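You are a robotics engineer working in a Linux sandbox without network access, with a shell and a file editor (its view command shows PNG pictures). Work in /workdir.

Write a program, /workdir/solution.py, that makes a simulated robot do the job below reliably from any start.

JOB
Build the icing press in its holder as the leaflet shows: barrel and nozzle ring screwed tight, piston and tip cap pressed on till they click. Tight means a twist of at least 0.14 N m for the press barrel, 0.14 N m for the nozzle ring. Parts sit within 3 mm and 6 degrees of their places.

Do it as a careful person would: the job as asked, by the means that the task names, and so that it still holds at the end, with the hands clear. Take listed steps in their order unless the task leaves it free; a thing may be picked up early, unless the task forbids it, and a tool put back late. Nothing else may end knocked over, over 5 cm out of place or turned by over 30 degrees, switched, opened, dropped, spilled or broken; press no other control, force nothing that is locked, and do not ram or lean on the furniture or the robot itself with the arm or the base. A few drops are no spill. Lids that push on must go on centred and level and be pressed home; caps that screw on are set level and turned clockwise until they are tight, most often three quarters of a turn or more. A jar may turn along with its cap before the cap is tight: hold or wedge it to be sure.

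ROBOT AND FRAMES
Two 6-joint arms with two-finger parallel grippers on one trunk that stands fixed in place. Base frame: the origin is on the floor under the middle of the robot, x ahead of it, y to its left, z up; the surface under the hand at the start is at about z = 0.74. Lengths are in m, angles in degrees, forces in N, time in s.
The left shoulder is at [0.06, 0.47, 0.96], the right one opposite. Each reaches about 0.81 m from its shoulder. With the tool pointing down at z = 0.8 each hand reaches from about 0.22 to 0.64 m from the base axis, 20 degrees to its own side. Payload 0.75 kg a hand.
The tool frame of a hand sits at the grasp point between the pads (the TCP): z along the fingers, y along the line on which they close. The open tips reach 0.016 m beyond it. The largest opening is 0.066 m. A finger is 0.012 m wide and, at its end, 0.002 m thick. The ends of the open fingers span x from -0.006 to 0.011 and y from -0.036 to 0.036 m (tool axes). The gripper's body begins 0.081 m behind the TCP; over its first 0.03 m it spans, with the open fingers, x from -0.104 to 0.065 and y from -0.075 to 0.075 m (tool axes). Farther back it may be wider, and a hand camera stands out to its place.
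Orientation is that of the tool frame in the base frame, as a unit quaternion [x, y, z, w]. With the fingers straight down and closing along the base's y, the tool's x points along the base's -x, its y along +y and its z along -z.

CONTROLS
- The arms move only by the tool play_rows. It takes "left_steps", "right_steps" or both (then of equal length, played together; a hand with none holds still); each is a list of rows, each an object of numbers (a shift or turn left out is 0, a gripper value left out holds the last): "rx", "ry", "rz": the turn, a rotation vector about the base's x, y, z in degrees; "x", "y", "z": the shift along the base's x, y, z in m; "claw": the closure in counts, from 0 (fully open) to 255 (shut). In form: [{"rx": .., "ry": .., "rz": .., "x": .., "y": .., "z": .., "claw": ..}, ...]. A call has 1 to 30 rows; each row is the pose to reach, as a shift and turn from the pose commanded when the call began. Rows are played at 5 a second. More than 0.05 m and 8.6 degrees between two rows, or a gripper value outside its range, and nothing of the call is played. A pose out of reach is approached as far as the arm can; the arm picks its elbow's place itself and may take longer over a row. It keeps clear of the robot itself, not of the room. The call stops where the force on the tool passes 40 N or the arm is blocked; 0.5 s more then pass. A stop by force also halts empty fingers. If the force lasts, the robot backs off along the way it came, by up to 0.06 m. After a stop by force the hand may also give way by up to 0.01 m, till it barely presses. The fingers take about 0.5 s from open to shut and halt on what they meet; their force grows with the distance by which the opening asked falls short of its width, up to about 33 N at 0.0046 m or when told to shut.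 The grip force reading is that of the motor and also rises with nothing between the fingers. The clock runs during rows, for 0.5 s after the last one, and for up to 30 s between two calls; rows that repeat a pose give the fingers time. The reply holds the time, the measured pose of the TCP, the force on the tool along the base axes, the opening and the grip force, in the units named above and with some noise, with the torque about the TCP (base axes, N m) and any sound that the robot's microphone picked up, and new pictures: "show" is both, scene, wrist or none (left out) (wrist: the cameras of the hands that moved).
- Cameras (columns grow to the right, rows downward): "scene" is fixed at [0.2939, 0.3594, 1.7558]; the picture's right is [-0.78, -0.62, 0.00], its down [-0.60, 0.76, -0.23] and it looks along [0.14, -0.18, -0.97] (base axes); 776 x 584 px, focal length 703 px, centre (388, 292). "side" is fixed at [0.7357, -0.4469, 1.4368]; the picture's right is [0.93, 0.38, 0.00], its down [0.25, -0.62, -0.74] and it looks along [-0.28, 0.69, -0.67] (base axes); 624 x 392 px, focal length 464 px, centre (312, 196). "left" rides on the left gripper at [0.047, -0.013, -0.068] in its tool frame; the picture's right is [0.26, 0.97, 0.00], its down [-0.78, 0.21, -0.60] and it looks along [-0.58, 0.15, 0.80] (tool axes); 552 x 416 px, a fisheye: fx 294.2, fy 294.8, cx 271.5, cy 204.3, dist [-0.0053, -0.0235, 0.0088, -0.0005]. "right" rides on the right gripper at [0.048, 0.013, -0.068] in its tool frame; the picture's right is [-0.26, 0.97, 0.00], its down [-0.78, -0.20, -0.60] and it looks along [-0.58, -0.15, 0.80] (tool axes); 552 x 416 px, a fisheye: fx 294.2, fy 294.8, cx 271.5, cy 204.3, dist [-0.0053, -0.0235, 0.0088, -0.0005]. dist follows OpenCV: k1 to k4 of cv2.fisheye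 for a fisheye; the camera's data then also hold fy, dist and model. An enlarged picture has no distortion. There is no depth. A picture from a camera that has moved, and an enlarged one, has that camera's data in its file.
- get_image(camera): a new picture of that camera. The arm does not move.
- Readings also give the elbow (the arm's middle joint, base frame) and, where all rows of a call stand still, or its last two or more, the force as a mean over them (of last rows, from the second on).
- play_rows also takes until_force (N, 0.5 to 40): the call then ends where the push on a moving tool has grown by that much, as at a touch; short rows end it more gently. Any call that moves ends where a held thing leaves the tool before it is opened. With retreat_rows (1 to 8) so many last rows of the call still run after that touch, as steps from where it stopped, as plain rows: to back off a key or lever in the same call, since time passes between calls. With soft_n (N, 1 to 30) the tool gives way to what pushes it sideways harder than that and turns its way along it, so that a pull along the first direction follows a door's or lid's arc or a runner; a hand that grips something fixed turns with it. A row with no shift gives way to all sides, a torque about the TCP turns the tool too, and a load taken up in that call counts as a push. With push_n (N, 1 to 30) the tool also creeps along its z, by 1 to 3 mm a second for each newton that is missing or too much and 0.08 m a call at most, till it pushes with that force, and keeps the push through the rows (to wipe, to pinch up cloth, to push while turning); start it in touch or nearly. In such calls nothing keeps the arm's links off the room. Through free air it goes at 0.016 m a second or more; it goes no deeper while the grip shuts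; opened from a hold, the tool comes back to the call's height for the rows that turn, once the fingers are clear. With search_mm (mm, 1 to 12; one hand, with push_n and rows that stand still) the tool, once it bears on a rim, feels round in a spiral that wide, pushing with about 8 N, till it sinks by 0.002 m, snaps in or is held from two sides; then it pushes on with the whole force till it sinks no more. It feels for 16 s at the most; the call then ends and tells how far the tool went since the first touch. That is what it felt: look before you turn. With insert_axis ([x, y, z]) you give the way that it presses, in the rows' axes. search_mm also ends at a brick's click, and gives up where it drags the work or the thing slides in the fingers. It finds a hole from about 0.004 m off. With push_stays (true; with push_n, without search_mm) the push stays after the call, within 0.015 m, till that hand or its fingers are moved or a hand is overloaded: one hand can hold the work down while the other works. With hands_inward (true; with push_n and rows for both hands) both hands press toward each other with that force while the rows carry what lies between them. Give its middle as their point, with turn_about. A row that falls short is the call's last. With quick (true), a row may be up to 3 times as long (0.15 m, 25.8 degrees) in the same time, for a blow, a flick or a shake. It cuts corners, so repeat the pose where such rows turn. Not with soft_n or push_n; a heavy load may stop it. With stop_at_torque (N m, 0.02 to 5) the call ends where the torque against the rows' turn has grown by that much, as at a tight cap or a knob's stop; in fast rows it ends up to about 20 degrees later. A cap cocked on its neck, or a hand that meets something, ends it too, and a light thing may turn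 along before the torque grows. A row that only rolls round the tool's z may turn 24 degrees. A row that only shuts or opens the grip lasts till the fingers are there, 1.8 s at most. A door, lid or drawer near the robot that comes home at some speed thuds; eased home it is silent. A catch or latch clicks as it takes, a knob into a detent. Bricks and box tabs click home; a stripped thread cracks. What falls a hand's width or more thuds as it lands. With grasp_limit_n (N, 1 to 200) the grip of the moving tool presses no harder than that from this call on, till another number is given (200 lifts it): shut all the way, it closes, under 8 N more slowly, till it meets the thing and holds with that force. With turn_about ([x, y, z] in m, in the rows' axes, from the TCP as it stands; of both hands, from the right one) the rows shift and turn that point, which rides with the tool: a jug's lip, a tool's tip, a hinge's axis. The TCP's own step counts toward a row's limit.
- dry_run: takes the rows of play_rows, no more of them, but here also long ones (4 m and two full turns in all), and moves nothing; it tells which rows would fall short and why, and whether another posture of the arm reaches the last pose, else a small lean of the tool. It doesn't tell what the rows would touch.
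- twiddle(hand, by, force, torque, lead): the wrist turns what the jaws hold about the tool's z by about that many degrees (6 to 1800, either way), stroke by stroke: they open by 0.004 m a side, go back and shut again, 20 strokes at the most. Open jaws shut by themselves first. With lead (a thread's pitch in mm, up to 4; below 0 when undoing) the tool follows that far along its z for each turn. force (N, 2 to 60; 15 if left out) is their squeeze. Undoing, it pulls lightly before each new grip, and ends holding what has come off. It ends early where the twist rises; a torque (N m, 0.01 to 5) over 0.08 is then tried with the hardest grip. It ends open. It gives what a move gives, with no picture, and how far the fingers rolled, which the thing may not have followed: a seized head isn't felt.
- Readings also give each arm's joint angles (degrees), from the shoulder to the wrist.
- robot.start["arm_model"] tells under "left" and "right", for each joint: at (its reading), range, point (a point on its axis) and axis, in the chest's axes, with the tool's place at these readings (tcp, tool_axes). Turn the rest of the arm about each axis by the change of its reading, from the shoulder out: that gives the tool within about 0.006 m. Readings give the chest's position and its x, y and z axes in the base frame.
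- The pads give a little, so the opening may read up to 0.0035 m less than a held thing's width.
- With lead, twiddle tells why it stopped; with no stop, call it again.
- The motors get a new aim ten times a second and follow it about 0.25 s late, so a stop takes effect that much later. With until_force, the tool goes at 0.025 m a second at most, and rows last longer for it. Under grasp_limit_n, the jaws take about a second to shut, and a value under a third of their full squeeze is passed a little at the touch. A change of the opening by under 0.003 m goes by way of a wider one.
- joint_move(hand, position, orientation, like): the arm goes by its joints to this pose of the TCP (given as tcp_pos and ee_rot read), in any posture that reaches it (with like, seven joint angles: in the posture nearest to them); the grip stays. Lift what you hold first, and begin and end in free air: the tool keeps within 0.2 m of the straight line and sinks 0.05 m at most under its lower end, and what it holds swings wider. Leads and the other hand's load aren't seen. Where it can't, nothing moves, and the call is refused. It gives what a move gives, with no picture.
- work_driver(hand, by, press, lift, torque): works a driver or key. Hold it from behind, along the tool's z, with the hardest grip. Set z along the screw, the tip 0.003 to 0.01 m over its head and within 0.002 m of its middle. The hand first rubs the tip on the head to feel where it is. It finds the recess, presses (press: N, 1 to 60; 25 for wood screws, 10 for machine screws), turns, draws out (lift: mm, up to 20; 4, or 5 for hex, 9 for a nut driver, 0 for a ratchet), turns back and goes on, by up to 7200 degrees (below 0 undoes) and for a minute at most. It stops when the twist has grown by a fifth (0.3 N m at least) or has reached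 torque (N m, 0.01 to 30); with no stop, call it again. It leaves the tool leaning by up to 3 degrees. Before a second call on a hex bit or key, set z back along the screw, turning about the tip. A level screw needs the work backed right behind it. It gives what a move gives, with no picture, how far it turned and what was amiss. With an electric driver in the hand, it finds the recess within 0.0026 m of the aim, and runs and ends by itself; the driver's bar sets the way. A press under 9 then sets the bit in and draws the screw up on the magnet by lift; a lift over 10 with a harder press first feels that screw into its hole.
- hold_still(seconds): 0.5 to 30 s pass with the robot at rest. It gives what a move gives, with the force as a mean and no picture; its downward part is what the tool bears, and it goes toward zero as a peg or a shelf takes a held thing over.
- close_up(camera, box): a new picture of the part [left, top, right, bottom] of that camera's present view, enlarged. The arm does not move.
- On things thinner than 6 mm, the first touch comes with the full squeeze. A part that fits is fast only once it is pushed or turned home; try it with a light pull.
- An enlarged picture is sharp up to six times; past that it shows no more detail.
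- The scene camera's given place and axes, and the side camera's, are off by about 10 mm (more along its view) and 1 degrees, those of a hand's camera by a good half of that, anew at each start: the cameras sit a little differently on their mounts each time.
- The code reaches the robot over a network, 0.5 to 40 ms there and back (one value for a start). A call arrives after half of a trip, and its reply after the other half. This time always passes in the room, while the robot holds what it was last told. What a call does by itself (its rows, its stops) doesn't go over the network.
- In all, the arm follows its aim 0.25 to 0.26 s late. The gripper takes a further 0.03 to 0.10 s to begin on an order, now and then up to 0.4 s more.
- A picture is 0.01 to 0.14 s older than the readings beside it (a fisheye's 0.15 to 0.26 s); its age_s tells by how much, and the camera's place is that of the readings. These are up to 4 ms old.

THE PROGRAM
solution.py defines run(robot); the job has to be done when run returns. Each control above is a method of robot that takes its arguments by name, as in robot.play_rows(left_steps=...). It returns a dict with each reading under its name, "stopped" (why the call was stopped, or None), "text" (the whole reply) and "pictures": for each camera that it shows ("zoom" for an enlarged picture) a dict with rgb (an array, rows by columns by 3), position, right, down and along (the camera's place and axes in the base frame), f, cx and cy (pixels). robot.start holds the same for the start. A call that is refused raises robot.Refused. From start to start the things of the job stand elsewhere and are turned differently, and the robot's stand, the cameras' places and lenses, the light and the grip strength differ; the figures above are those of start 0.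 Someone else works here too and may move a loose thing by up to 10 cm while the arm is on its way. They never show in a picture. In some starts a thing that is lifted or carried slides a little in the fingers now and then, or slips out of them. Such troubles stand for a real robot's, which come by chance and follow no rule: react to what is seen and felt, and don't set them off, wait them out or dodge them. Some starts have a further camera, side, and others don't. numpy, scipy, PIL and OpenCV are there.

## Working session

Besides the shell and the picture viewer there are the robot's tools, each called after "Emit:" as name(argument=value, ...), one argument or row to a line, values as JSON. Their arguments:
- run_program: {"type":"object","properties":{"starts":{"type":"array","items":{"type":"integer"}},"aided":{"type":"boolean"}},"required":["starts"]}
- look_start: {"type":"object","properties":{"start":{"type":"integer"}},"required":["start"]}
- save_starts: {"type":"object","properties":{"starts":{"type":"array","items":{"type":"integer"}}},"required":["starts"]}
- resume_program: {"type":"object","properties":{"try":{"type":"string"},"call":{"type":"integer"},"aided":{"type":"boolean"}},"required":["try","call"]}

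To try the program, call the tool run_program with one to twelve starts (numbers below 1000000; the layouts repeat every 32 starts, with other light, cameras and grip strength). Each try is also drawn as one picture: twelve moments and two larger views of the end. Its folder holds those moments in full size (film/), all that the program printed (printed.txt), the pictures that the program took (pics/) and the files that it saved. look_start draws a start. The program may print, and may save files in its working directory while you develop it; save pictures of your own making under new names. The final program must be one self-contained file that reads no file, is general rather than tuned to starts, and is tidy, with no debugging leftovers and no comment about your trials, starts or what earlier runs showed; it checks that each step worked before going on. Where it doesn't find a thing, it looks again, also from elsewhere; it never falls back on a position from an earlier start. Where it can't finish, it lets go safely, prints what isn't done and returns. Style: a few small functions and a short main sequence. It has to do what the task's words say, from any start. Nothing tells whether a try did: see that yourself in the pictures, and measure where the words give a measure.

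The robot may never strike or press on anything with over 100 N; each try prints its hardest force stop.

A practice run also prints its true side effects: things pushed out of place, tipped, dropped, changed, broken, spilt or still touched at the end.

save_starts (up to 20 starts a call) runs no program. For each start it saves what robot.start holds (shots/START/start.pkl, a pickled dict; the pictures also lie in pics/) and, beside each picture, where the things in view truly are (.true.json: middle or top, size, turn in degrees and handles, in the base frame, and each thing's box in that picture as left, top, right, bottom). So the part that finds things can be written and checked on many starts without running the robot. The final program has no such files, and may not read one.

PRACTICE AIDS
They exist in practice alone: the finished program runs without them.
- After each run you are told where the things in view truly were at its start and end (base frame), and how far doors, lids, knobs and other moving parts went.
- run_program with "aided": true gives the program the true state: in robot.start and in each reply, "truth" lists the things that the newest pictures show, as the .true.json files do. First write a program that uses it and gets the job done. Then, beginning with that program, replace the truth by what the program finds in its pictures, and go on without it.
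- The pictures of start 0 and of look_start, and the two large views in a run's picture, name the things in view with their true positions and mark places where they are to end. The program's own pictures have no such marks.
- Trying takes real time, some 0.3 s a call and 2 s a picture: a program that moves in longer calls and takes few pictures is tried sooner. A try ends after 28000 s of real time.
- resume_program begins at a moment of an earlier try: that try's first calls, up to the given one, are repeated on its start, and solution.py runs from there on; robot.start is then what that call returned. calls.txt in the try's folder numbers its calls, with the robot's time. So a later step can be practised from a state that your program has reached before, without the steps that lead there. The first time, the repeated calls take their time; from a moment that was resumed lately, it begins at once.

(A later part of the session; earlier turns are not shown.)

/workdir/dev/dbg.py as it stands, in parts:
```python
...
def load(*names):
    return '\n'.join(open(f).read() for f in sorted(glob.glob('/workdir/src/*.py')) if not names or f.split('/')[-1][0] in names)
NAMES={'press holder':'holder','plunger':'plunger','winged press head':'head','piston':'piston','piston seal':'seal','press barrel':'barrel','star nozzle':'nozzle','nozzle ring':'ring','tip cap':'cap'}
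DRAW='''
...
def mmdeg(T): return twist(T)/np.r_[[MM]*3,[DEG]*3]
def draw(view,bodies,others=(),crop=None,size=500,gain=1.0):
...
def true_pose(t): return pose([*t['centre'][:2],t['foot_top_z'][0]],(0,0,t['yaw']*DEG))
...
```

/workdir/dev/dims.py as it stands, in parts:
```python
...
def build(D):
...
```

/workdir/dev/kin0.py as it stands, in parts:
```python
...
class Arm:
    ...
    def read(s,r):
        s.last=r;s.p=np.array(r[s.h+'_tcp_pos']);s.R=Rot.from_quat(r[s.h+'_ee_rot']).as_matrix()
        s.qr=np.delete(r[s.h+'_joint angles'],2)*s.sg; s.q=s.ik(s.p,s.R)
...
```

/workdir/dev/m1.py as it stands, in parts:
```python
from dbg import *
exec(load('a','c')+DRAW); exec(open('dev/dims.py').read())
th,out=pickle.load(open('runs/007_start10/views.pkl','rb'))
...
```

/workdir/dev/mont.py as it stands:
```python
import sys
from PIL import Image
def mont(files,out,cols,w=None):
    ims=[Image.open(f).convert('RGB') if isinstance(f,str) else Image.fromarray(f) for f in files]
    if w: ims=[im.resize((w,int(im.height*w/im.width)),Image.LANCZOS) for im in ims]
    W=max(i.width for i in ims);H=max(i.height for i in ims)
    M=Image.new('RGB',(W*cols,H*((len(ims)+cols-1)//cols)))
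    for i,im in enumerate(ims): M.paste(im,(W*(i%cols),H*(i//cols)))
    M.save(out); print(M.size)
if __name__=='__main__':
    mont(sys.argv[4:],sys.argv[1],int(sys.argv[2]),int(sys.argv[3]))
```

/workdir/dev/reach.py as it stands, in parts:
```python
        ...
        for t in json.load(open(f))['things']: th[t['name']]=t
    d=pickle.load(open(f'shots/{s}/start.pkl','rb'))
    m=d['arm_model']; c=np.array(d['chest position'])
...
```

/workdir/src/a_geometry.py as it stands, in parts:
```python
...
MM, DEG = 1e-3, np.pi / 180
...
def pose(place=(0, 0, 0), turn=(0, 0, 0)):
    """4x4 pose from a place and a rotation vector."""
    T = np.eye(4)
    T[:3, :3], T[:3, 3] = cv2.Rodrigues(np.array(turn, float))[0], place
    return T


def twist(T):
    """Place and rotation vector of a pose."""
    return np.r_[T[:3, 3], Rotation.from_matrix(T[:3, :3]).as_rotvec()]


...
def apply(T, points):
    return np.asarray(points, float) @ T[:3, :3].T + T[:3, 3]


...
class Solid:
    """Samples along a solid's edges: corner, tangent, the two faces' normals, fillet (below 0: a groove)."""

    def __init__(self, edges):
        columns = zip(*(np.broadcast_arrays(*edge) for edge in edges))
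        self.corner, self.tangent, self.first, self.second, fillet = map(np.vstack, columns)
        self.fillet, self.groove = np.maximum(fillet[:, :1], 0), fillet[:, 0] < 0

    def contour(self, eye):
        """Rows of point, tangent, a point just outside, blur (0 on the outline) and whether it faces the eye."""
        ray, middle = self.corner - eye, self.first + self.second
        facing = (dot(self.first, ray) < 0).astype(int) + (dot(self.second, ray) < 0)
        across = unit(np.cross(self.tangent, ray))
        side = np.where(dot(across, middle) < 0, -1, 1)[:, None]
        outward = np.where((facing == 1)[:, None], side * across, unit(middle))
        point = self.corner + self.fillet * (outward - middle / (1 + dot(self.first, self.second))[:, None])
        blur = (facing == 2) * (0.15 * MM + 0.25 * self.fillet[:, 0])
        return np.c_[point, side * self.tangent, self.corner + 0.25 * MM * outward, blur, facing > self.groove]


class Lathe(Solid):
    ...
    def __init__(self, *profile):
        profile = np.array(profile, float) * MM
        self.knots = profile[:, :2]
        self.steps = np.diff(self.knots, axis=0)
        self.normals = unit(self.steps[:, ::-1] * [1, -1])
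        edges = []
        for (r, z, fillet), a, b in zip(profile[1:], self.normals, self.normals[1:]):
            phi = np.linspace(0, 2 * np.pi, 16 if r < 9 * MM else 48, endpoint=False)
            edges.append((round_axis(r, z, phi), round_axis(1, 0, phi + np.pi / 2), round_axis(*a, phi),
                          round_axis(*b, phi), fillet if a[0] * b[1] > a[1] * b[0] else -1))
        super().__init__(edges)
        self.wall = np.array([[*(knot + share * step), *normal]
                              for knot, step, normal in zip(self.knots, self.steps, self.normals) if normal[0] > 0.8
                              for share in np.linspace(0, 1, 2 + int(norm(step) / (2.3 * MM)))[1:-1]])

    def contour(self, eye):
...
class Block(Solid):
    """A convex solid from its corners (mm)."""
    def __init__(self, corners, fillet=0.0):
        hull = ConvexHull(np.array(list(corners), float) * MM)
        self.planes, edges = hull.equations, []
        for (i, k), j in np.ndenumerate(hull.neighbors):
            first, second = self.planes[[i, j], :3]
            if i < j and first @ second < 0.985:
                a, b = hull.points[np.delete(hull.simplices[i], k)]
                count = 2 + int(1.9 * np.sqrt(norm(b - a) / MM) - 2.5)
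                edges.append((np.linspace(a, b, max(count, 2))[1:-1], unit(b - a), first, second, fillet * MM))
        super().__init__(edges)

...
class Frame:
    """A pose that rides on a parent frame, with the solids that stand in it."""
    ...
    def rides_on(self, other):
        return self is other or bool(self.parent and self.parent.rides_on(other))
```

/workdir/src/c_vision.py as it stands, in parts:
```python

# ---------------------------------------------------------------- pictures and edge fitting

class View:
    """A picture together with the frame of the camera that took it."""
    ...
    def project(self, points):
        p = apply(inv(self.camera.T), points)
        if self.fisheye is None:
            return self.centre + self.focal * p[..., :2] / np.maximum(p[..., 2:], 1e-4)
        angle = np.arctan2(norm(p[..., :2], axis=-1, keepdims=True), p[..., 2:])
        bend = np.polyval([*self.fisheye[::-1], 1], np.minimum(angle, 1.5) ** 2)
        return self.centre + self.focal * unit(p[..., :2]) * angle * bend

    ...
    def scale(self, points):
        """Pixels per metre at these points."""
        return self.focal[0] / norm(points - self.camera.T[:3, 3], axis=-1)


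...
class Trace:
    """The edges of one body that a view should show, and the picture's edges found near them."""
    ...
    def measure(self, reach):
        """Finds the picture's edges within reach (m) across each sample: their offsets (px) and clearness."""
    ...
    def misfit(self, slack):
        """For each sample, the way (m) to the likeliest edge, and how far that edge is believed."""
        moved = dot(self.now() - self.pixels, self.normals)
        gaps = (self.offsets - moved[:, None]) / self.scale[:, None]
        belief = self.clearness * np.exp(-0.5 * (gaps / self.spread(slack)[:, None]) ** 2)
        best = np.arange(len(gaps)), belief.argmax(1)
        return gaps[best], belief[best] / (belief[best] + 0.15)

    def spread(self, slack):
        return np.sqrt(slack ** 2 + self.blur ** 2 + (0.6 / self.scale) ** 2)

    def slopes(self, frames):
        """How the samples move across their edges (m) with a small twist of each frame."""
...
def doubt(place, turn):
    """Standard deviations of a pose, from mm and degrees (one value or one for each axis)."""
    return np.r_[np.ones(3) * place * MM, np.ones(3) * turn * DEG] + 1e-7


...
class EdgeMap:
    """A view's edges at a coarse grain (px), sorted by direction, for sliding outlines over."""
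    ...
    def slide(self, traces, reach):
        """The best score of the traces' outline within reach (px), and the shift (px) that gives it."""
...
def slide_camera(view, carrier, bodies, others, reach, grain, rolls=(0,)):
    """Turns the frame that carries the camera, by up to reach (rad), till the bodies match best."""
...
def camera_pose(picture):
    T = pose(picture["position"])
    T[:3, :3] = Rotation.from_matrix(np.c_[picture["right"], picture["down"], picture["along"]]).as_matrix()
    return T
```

View /workdir/view/a.png

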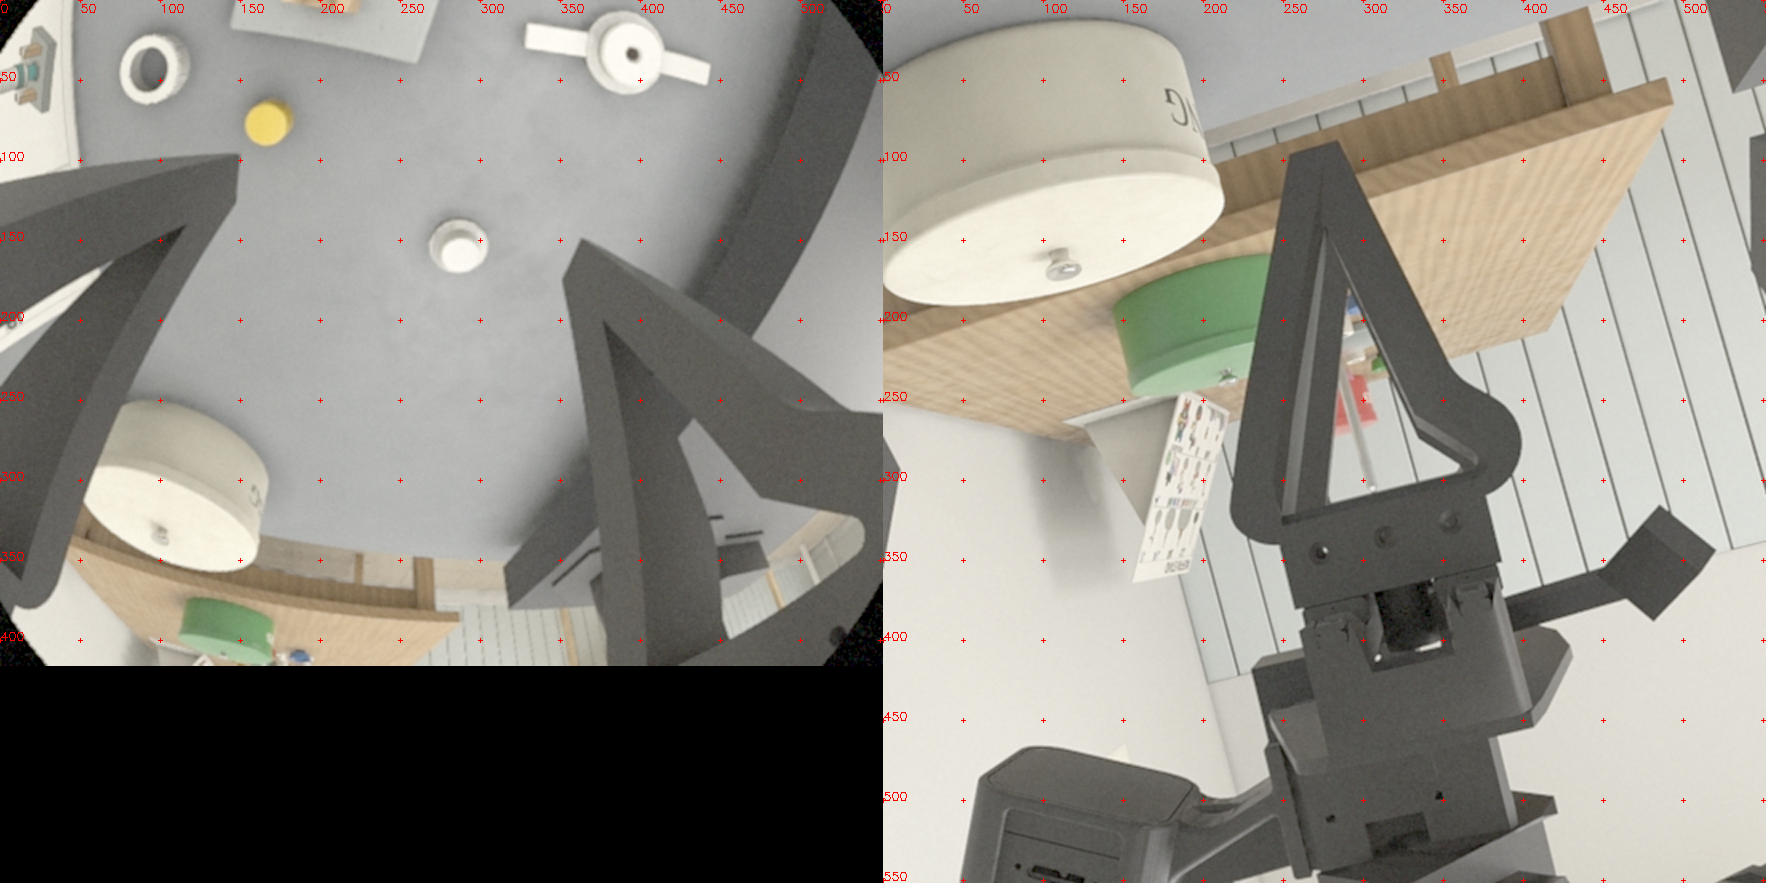

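```bash
cd /workdir; cat > dev/ba.py <<'E'
import copy
from scipy.spatial import cKDTree
def bundle(obs,doubts,D,build,free,bodies,reaches=(3,1.5,1.2),sig=1.5,verbose=True):
    """obs: list of (view, [bodies], others); free: list of (key,index tuple); bodies: all frames whose solids come from build(D)[name]"""
    D={k:np.array(v,float) for k,v in D.items()};D0=copy.deepcopy(D)
    frames=list(doubts);before=[f.local for f in frames];n=6*len(frames)
    stiff=np.r_[np.concatenate([doubts[f]**-2 for f in frames]),np.full(len(free),sig**-2.)]
    for reach in np.array(reaches)*MM:
        S=build(D)
        for b in bodies: b.solids=S[b.name]
        Sp=[]
        for k,i,name in free:
            E=copy.deepcopy(D);E[k][i]+=0.01;Sp.append(build(E)[name])
        traces=[]
        for v,bs,others in obs:
            if callable(v): v=v()
            for b in bs:
                t=Trace(v,b,[*bs,*others])
                if len(t.points)<4: continue
                t.measure(reach);eye=apply(inv(b.T),v.camera.T[:3,3]);t.dp=[];t.di=[]
                for j,(k,i,name) in enumerate(free):
                    if name!=b.name: continue
                    P=np.vstack([s.contour(eye) for s in Sp[j]])[:,:3];d,ix=cKDTree(P).query(t.points)
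                    t.dp.append((P[ix]-t.points)*(d<.1*MM)[:,None]/0.01);t.di.append(n+j)
                t.fi=[i for i,f in enumerate(frames) if b.rides_on(f)!=v.camera.rides_on(f)]
                t.Jd=np.array([dot(v.project(apply(b.T,t.points+d*.01))-t.pixels,t.normals)/t.scale/.01 for d in t.dp]).reshape(len(t.dp),len(t.points)).T
                traces.append(t)
            if len(obs)>150: v.lab=None
        for slack in reach*np.array([.5,.35,.25,.18,.14,.14]):
            drift=np.r_[np.concatenate([twist(inv(o)@f.local) for o,f in zip(before,frames)]),[np.mean(D[k][i]-D0[k][i]) for k,i,_ in free]]
            N=np.diag(stiff);g=-stiff*drift
            for t in traces:
                gaps,bel=t.misfit(slack);J=np.hstack([t.slopes([frames[i] for i in t.fi]),t.Jd]);w=.3*bel/t.spread(slack)**2
                ix=np.array([6*i+k for i in t.fi for k in range(6)]+t.di)
                N[np.ix_(ix,ix)]+=J.T@(J*w[:,None]);g[ix]+=J.T@(w*gaps)
            x=np.linalg.solve(N,g)
            for i,f in enumerate(frames): f.local=f.local@pose(x[6*i:6*i+3],x[6*i+3:6*i+6])
            for j,(k,i,_) in enumerate(free): D[k][i]+=x[n+j]
            for t in traces:
                for d,j in zip(t.dp,t.di): t.points=t.points+d*x[j]
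        r={}
        for t in traces: r.setdefault(t.body.name,[]).append(t.misfit(.2*MM)[1])
        if verbose: print(reach,{k:round(float((np.concatenate(v)>.5).mean()),2) for k,v in r.items()},flush=True)
    S=build(D)
    for b in bodies: b.solids=S[b.name]
    return D
def tool_pose(r,h):
    T=pose(r[h+'_tcp_pos']);T[:3,:3]=Rotation.from_quat(r[h+'_ee_rot']).as_matrix();return T
DF=dict(f=[-5,5,0,2,-24,17,3,3,17,17,0,0])
def buildf(D):
    x0,x1,g0,t0,xa,xb,ga,gb,ta,tb,dz,_=D['f']
    return {n:[Block([(x,s*y,z) for x,y,z in [(x0,g0,16),(x1,g0,16+dz),(x0,t0,16),(x1,t0,16+dz),(xa,ga,-30),(xb,ga,-30),(xa,ta,-30),(xb,ta,-30)]])] for n,s in(('f+',1),('f-',-1))}
def fingers(tool,w,S):
    f=[Frame(pose((0,s*w/2,0)),tool,S[n],n) for n,s in(('f+',1),('f-',-1))]
    return f,[Frame(pose(),g,[Block([(x,s*y,z) for x,z,t in [(-24,-27,18),(18,-27,18),(-36,-50,27),(33,-45,27),(-36,-81,27),(33,-81,27)] for y in (2,t)])]) for g,s in zip(f,(1,-1))]
E
cat > dev/m2.py <<'E'
from dbg import *
exec(load('a','c')+DRAW); exec(open('dev/ba.py').read())
S=buildf(DF);groups=[]
for s in (10,19,31):
    th,out=pickle.load(open(f'runs/008_start{s}/views.pkl','rb'))
    for h in('left','right'):
        groups.append((h,[(o['wide'],o['read']) for o in out if o['cam']==h][1:6]))
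print([r['left_gripper_width'] for p,r in groups[0][1]])
for s in range(32):
    d=pickle.load(open(f'shots/{s}/start.pkl','rb'))
    if s not in(10,19,31):
        for h in('left','right'): groups.append((h,[(d['pictures'][h],d)]))
obs=[];cams=[];bodies=[];nom=[]
for h,L in groups:
    cam=Frame(inv(tool_pose(L[0][1],h))@camera_pose(L[0][0]));cams.append(cam);nom.append(cam.T)
    for p,r in L:
        f,o=fingers(None,r[h+'_gripper_width'],S);bodies+=f;obs.append((View(p,cam),f,o))
    v=obs[-1][0];T0=cam.T;E=EdgeMap(v,4);best=[]
    for d in itertools.product(np.arange(-12,13,4),repeat=3):
        cam.local=T0@pose(np.array(d)*MM)
        if abs(np.array(d)).sum()<=24: best.append((E.slide([Trace(v,b,o) for b in f],7)[0],d))
    cam.local=T0@pose(np.array(max(best)[1])*MM)
print([mmdeg(T) for T in nom[:4]])
# both fingers share dims: emulate by one body name per side, tied parameters
src=open('dev/ba.py').read().replace("if name!=b.name: continue","").replace("Sp.append(build(E)[name])","Sp.append(build(E))").replace("in Sp[j]])","in Sp[j][b.name]])").replace("before=[f.local for f in frames]","before=nom")
exec(src)
D=bundle(obs,{c:doubt(4,.5) for c in cams},DF,buildf,[('f',i,None) for i in (0,1,2,3,4,5,6,8,10)],bodies,(8,6,4,3,2,1.5,1),sig=4)
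print(D)
e=np.array([mmdeg(inv(a)@c.T) for a,c in zip(nom,cams)]);print(e.mean(0),e.std(0),abs(e).max(0));print(e[:6])
pickle.dump([c.T for c in cams[:6]],open('dev/mounts.pkl','wb'))
mont([draw(*obs[i],size=552,gain=1.5) for i in (0,2,3,6,9,31)],'view/a.png',3)
E
time python3 dev/m2.py
```

```text
[0.0501, 0.0351, 0.0189, 0.0, 0.066]
[array([ 50.2 , -12.98, -66.02, -31.28, -23.9 ,  72.53]), array([ 48.58,  12.34, -67.98, -25.85, -33.38, 100.72]), array([ 47.68, -12.56, -68.22, -31.18, -24.1 ,  72.45]), array([ 47.63,  11.63, -67.14, -25.67, -33.35, 100.87])]
0.008 {'f+': 0.75, 'f-': 0.68}
0.006 {'f+': 0.8, 'f-': 0.74}
0.004 {'f+': 0.83, 'f-': 0.78}
0.003 {'f+': 0.84, 'f-': 0.81}
0.002 {'f+': 0.87, 'f-': 0.85}
0.0015 {'f+': 0.88, 'f-': 0.87}
0.001 {'f+': 0.88, 'f-': 0.87}
{'f': array([ -1.4 ,   9.33,  -0.04,  -0.11, -38.49,  19.14,  19.16,   3.  ,  19.17,  17.  ,   0.97,   0.  ])}
[-0.08 -0.08  0.15  0.05  0.   -0.  ] [3.55 3.9  6.77 0.25 0.21 0.39] [ 9.55  9.64 16.56  0.68  1.08  0.8 ]
[[ 5.61  9.32 10.37 -0.05 -0.01 -0.65]
 [-4.92  1.02  3.78  0.11  0.11  0.45]
 [ 3.97  3.44 -1.43 -0.09  0.17  0.  ]
 [ 6.37 -0.75  7.1   0.27  1.08  0.2 ]
 [-2.98 -1.76 -1.38  0.68 -0.56 -0.  ]
 [-0.12  0.99  2.97  0.45  0.42  0.15]]
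(1656, 1104)
real	0m35.927s
user	0m35.035s
sys	0m1.096s
```

View /workdir/view/a.png

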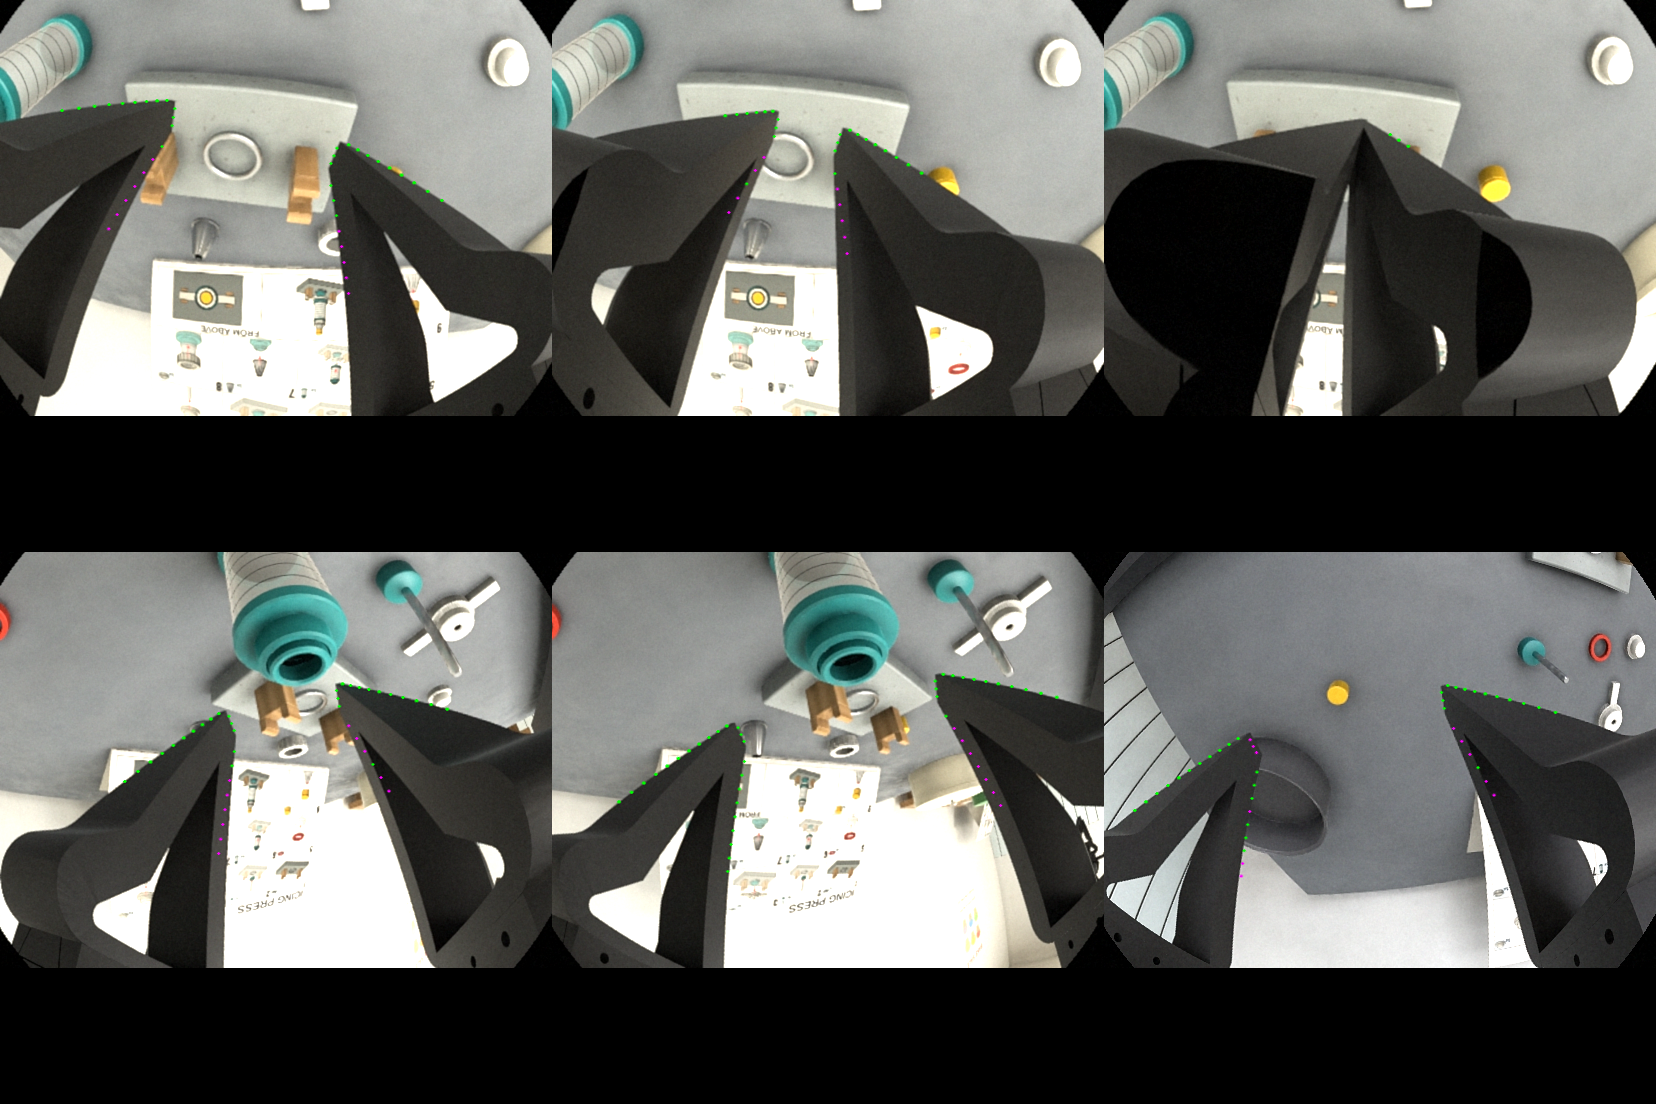

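```bash
cd /workdir; python3 - <<'E'
s=open('dev/ba.py').read()
s=s[:s.index('DF=dict')]+'''DF=dict(f=[-1.5,9.3,0,1.5,-27,23,4,3,26,17,0,0])
def buildf(D):
    x0,x1,g0,t0,xa,xb,ga,gb,ta,tb,dz,_=D['f']
    return {n:[Block([(x,s*(y0+(y1-y0)*(16-z)/64),z) for x,z in [(x0,16-dz),(x1,16),(xa,-48),(xb,-48)] for y0,y1 in[(g0,ga),(g0+t0,ta)]])] for n,s in(('f+',1),('f-',-1))}
def fingers(tool,w,S):
    f=[Frame(pose((0,s*w/2,0)),tool,S[n],n) for n,s in(('f+',1),('f-',-1))]
    return f,[Frame(pose(),g,[Block([(x,s*y,z) for x,z,t in [(0,-32,21),(20,-32,21),(33,-47,26),(33,-81,27),(0,-81,27)] for y in (2,t)]),box((-29,20),(2*s,27*s),(-81,-46))]) for g,s in zip(f,(1,-1))]
'''
open('dev/ba.py','w').write(s)
E
sed -i 's/(0,1,2,3,4,5,6,8,10)/(0,1,2,4,5,6,8,10)/; s/doubt(4,.5)/doubt((4,4,7),.5)/; s/for i in (0,2,3,6,9,31)\],.view\/a.png.,3)/for i in (2,9,31)],"view\/a.png",3)/' dev/m2.py; python3 dev/m2.py | tail -12
```

```text
0.002 {'f+': 0.85, 'f-': 0.81}
0.0015 {'f+': 0.85, 'f-': 0.81}
0.001 {'f+': 0.84, 'f-': 0.81}
{'f': array([ -0.97,   9.32,   0.35,   1.5 , -21.62,  28.94,   5.56,   3.  ,   5.5 ,  17.  ,  -0.15,   0.  ])}
[-0.1   0.48 -1.6   0.03 -0.    0.01] [3.67 3.54 7.67 0.42 0.39 0.57] [ 9.31  9.15 22.56  0.93  1.14  1.1 ]
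[[ 5.27  9.15  9.11 -0.3   0.25 -0.61]
 [-3.14  2.09  1.71  0.34 -0.88  0.78]
 [ 2.22  4.03 -3.14 -0.04  1.12 -0.24]
 [ 8.72 -1.17  6.1  -0.17 -0.29  0.56]
 [-6.2  -1.22 -3.32  0.55  1.14 -0.61]
 [ 2.13  1.28  1.28  0.31 -0.87  0.63]]
(1656, 552)
```

View /workdir/view/a.png

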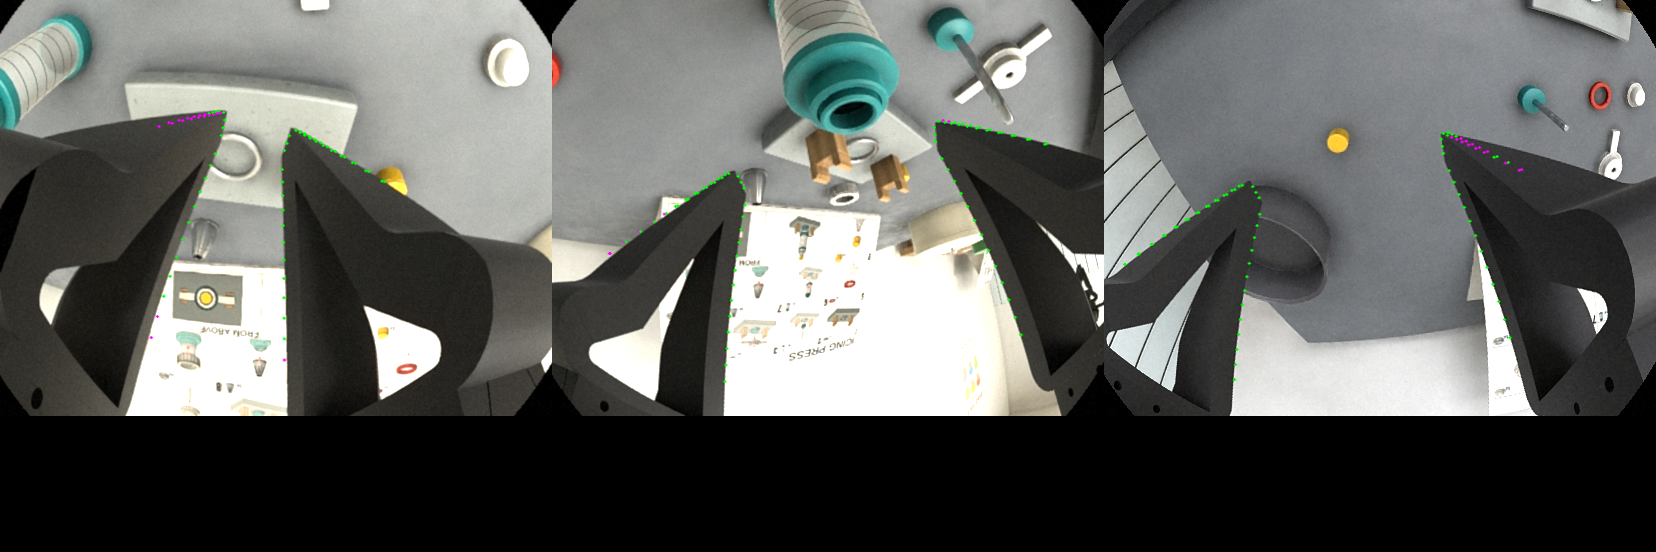

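```bash
cd /workdir; python3 - <<'E'
s=open('src/a_geometry.py').read()
s=s.replace('''the two faces' normals, fillet (below 0: a groove)."""''','''the two faces' normals, fillet, and whether it juts out.

    An edge whose fillet is given below 0 shows only where it lies on the outline.
    """''')
s=s.replace('''self.second, fillet = map(np.vstack, columns)
        self.fillet, self.groove = np.maximum(fillet[:, :1], 0), fillet[:, 0] < 0''','''self.second, fillet, juts = map(np.vstack, columns)
        self.fillet, self.creased, self.juts = abs(fillet[:, :1]), fillet[:, 0] >= 0, juts[:, 0]''')
s=s.replace('''        return np.c_[point, side * self.tangent, self.corner + 0.25 * MM * outward, blur, facing > self.groove]''','''        shows = (facing == 1) & self.juts | (facing == 2) & self.creased
        return np.c_[point, side * self.tangent, self.corner + 0.25 * MM * outward, blur, shows]''')
s=s.replace("fillet if a[0] * b[1] > a[1] * b[0] else -1))","fillet, a[0] * b[1] > a[1] * b[0]))").replace("first, second, fillet * MM))","first, second, fillet * MM, True))")
open('src/a_geometry.py','w').write(s)
s=open('dev/ba.py').read()
s=s.replace("(g0+t0,ta)]])]","(g0+t0,ta)]],-.01)]").replace("-1.5,9.3,0,1.5,-27,23,4,3,26","-1,9.3,0.3,1.5,-21.6,25,5.5,3,24")
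open('dev/ba.py','w').write(s)
E
sed -i 's/(0,1,2,4,5,6,8,10)/(0,1,2,3,4,5,6,8)/' dev/m2.py; python3 dev/m2.py | tail -10
```

```text
0.001 {'f+': 0.99, 'f-': 0.98}
{'f': array([ -0.79,   9.39,  -0.  ,   1.04, -23.14,  22.4 ,   6.07,   3.  ,  28.32,  17.  ,   0.  ,   0.  ])}
[-0.15  0.07 -0.77 -0.01  0.01 -0.01] [3.68 4.06 7.72 0.21 0.21 0.3 ] [ 9.23 10.   21.77  0.62  0.66  0.72]
[[ 5.01  9.58  9.76 -0.02  0.37 -0.51]
 [-4.18  0.78  3.26 -0.04 -0.27  0.38]
 [ 3.04  3.32 -1.86 -0.15  0.66  0.15]
 [ 7.88 -1.    6.68  0.1   0.18 -0.03]
 [-4.36 -2.06 -2.21  0.46  0.16  0.14]
 [ 1.07  0.84  2.26  0.28 -0.25  0.04]]
(1656, 552)
```

View /workdir/view/a.png

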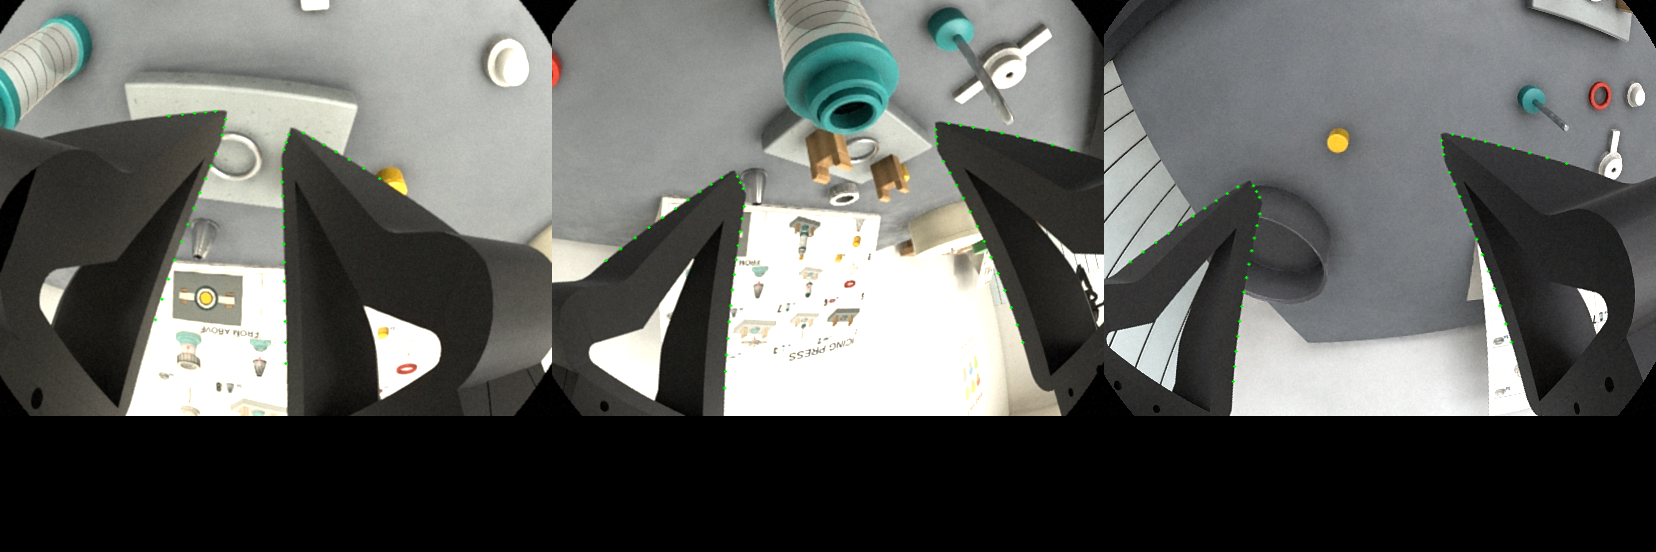

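```bash
cd /workdir; sed -i 's/^DF=.*/DF=dict(f=[-.8,9.4,0,1.05,-23.15,22.4,6.07,3,28.3,17,0,0])/' dev/ba.py
cat > dev/m3.py <<'E'
from dbg import *
exec(load('a','c')+DRAW); exec(open('dev/ba.py').read()); exec(open('dev/dims.py').read())
SF=buildf(DF);S=build(D);M=pickle.load(open('dev/mounts.pkl','rb'));res={}
for si,s in enumerate((10,19,31)):
    th,out=pickle.load(open(f'runs/008_start{s}/views.pkl','rb'))
    B={NAMES[n]:Frame(true_pose(t),None,S[NAMES[n]],NAMES[n]) for n,t in th.items() if n in NAMES};bs=list(B.values());R=[];sc=[]
    for o in out:
        h=o['cam'];others=[]
        if o['read']:
            tool=Frame(tool_pose(o['read'],h));cam=Frame(M[2*si+(h=='right')],tool);f,oc=fingers(tool,o['read'][h+'_gripper_width'],SF);others=f+oc
        else: tool=cam=Frame(camera_pose(o['wide']))
        v=View(o['wide'],cam)
        slide_camera(v,tool,bs,others,9*DEG,3*MM,np.arange(-6,7,2)*DEG)
        fit([v],bs,{tool:doubt(15,3)},others,reaches=(12,6,3))
        r=fit([v]+[View(z,cam) for z in o['zooms'].values()],bs,{tool:doubt(15,3)},others,reaches=(3,1.5))
        R.append(tool.T);sc.append(int(r[B['holder']]*100))
    print(s,sc,flush=True);res[s]=(R,sc,{n:b.T for n,b in B.items()})
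pickle.dump(res,open('dev/m3.pkl','wb'))
E
cat > dev/m4.py <<'E'
from dbg import *
exec(load('a','c')+DRAW); exec(open('dev/ba.py').read()); exec(open('dev/dims.py').read())
SF=buildf(DF);S=build(D);M=pickle.load(open('dev/mounts.pkl','rb'));res=pickle.load(open('dev/m3.pkl','rb'))
obs=[];doubts={};bodies=[];keep={};best={}
for si,s in enumerate((10,19,31)):
    th,out=pickle.load(open(f'runs/008_start{s}/views.pkl','rb'));R,sc,P=res[s]
    B={n:Frame(T,None,S[n],n) for n,T in P.items()};bs=list(B.values());bodies+=bs;tools=[]
    doubts.update({b:doubt((.1,.1,0),(0,0,.3)) for b in bs})
    for o,T,q in zip(out,R,sc):
        h=o['cam'];others=[];tool=cam=Frame(T);tools.append(tool)
        if q<42 or len(o['zooms'])<2: continue
        if o['read']:
            cam=Frame(M[2*si+(h=='right')],tool);f,oc=fingers(tool,o['read'][h+'_gripper_width'],SF);others=f+oc
        doubts[tool]=doubt(10,2)
        for n,z in o['zooms'].items():
            b=B[NAMES[n]];obs.append((lambda z=z,cam=cam:View(z,cam),[b],others+bs))
            t=Trace(obs[-1][0](),b,others+bs)
            if len(t.points): best.setdefault(b.name,[]).append(((len(t.points)/max(1,(np.vstack([x.contour(apply(inv(b.T),cam.T[:3,3])) for x in b.solids])[:,10]>0).sum()))**2*t.scale.mean(),len(obs)-1))
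    keep[s]=(tools,sc,B)
if len(sys.argv)<2:
    D=bundle(obs,doubts,D,build,FREE,bodies,REACH)
    for k,v in D.items(): print(f' {k}={np.round(v,2).tolist()},'.replace(', ',',').replace('.0,',',').replace('.0]',']'))
    pickle.dump({s:([t.T for t in tools],sc,{n:b.T for n,b in B.items()}) for s,(tools,sc,B) in keep.items()},open('dev/m3.pkl','wb'))
ims=[]
for n,k in SHOW:
    v,bs,oth=obs[sorted(best[n])[::-1][k][1]];ims.append(draw(v(),bs,oth,crop=bs,size=520,gain=1.2)[::-1,::-1])
mont(ims,'view/a.png',3)
E
cat >> dev/dims.py <<'E'
def knots(k,name=None,r=(),z=()):
    return [(k,(list(np.atleast_1d(i)),0),name or k) for i in r]+[(k,(list(np.atleast_1d(i)),1),name or k) for i in z]
FREE=[('slab',i,'holder') for i in (2,3)]+[('post',i,'holder') for i in range(4)]+[('prong',i,'holder') for i in (0,1,2,3,5,6)]+knots('seat','holder',[(0,1),(2,3)],[(1,2)])\
+knots('plunger',0,[(1,2),(3,4),5],[(2,3),(5,6)])+knots('head',0,[(1,2),(3,4),5,6,(0,7,8)],[(2,3),4,(5,6),7])+[('wing',i,'head') for i in range(4)]\
+knots('piston',0,[(1,2),(3,4),5],[(2,3),4,(5,6)])+knots('seal',0,[(0,1,4,5),(2,3)],[(3,4)])+knots('barrel',0,[(1,2),(3,4),(5,6),(7,8),(9,10),(11,12)],[(2,3),(4,5),(6,7),(8,9),(10,11)])\
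+knots('nozzle',0,[(1,2),(3,4),5],[(2,3),4,(5,6)])+knots('ring',0,[(1,2),(3,4)],[(2,3),(4,5)])+knots('cap',0,[(1,2)],[(2,3)])
REACH=(4,2.5,1.5,1.2)
SHOW=[(n,0) for n in 'holder plunger head piston seal barrel nozzle ring'.split()]+[('holder',3)]
E
time python3 dev/m3.py; time python3 dev/m4.py
```

```text
10 [69, 72, 60, 59, 67, 63, 78, 61, 56, 49, 53, 59, 55, 53, 54, 52, 54, 54, 50, 56, 52, 55, 55, 61, 62, 48, 61, 55, 61, 59, 56, 52, 53, 63, 58, 52, 50, 58, 64, 55, 50, 61, 61, 59, 52, 49, 61, 58, 58, 68, 59, 56, 58, 62, 58, 56, 57, 61, 55, 55, 55, 49, 62, 61, 57, 60, 52, 59, 63, 56, 65, 63, 56, 57, 55, 53, 62, 58, 69, 58]
19 [67, 69, 61, 59, 60, 51, 48, 59, 53, 52, 64, 65, 52, 66, 51, 54, 66, 55, 58, 55, 57, 56, 61, 63, 54, 51, 66, 56, 54, 55, 56, 49, 45, 62, 55, 64, 48, 53, 64, 60, 57, 57, 55, 53, 72, 69, 55, 52, 51, 55, 54, 48, 61, 57, 52, 51, 50, 51, 51, 50, 51, 53, 56, 58, 53, 60, 52, 47, 50, 61, 55, 55, 50, 48, 65, 51, 57, 54, 66, 55]
31 [65, 74, 64, 63, 60, 61, 68, 59, 55, 47, 53, 58, 54, 53, 53, 54, 57, 56, 51, 56, 55, 56, 61, 59, 70, 61, 69, 61, 62, 63, 63, 58, 60, 57, 66, 63, 61, 56, 72, 66, 57, 57, 60, 69, 64, 64, 61, 58, 54, 50, 60, 61, 55, 59, 56, 59, 54, 60, 59, 58, 58, 56, 53, 62, 62, 57, 59, 61, 60, 57, 59, 56, 57, 61, 64, 54, 57, 57, 65, 58]
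0.004 {'holder': 0.84, 'plunger': 0.87, 'head': 0.91, 'piston': 0.84, 'seal': 0.92, 'barrel': 0.9, 'nozzle': 0.52, 'ring': 0.97, 'cap': 0.85}
0.0025 {'holder': 0.84, 'plunger': 0.88, 'head': 0.92, 'piston': 0.89, 'seal': 0.97, 'barrel': 0.92, 'nozzle': 0.64, 'ring': 0.98, 'cap': 0.9}
0.0015 {'holder': 0.84, 'plunger': 0.88, 'head': 0.91, 'piston': 0.91, 'seal': 0.98, 'barrel': 0.92, 'nozzle': 0.69, 'ring': 0.98, 'cap': 0.92}
0.0012 {'holder': 0.84, 'plunger': 0.88, 'head': 0.92, 'piston': 0.91, 'seal': 0.99, 'barrel': 0.92, 'nozzle': 0.66, 'ring': 0.99, 'cap': 0.93}
 slab=[80,55,22.81,3.2],
 post=[44.01,60.06,15.84,54.45,1.5],
 prong=[43.89,60.16,7.18,16.2,56,66.96,10.22,1],
 seat=[[20.39,20,0],[20.39,25.86,1],[18.96,25.86,1],[18.96,20,0]],
 plunger=[[0,0,0],[17.15,0,2],[17.15,15.57,2],[3.97,15.57,0],[3.97,95,0],[2.8,97.27,0],[0,97.27,0]],
 head=[[4.47,0,0],[27.07,0,0.5],[27.07,8.33,0.5],[20.35,8.33,0],[20.35,17.55,0],[20.57,17.95,0],[4.36,17.95,0],[4.47,17.7,0],[4.47,0,0]],
 wing=[63.98,8.07,0.09,7.96,1.5],
 piston=[[0,0,0],[19.57,0,0.3],[19.57,7.52,0.3],[13.79,7.52,0],[13.79,16.7,0],[12.05,19.2,0],[0,19.2,0]],
 seal=[[14.14,4,0],[14.14,0,1],[20.42,0,1],[20.42,6.51,1],[14.14,6.51,1],[14.14,4,0]],
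 barrel=[[0,0,0],[27.1,0,1],[27.1,13.17,1],[23.92,13.17,0],[23.92,82.88,0],[25.11,82.88,0],[25.11,88.98,1],[16.56,88.98,0],[16.56,100.96,1],[13.14,100.96,0],[13.14,104.84,1],[8.76,104.84,0.5],[8.76,90,0],[0,90,0]],
 nozzle=[[0,0,0],[15.38,0,0.3],[15.38,1.91,0.3],[16.13,1.91,0],[16.13,4.12,0],[5.71,39.48,0],[0,39.48,0]],
 ring=[[18,0,0],[22.39,0,1],[22.39,17.3,1.5],[14.7,17.3,0.7],[14.7,16.76,0.3],[18,16.76,0],[18,0,0]],
 cap=[[0,0,0],[13.11,0,0.7],[13.11,19.27,2],[0,19.27,0]],
(1560, 1560)
real	2m55.787s
user	2m55.788s
sys	0m0.771s

real	0m26.990s
user	0m27.972s
sys	0m0.940s
```

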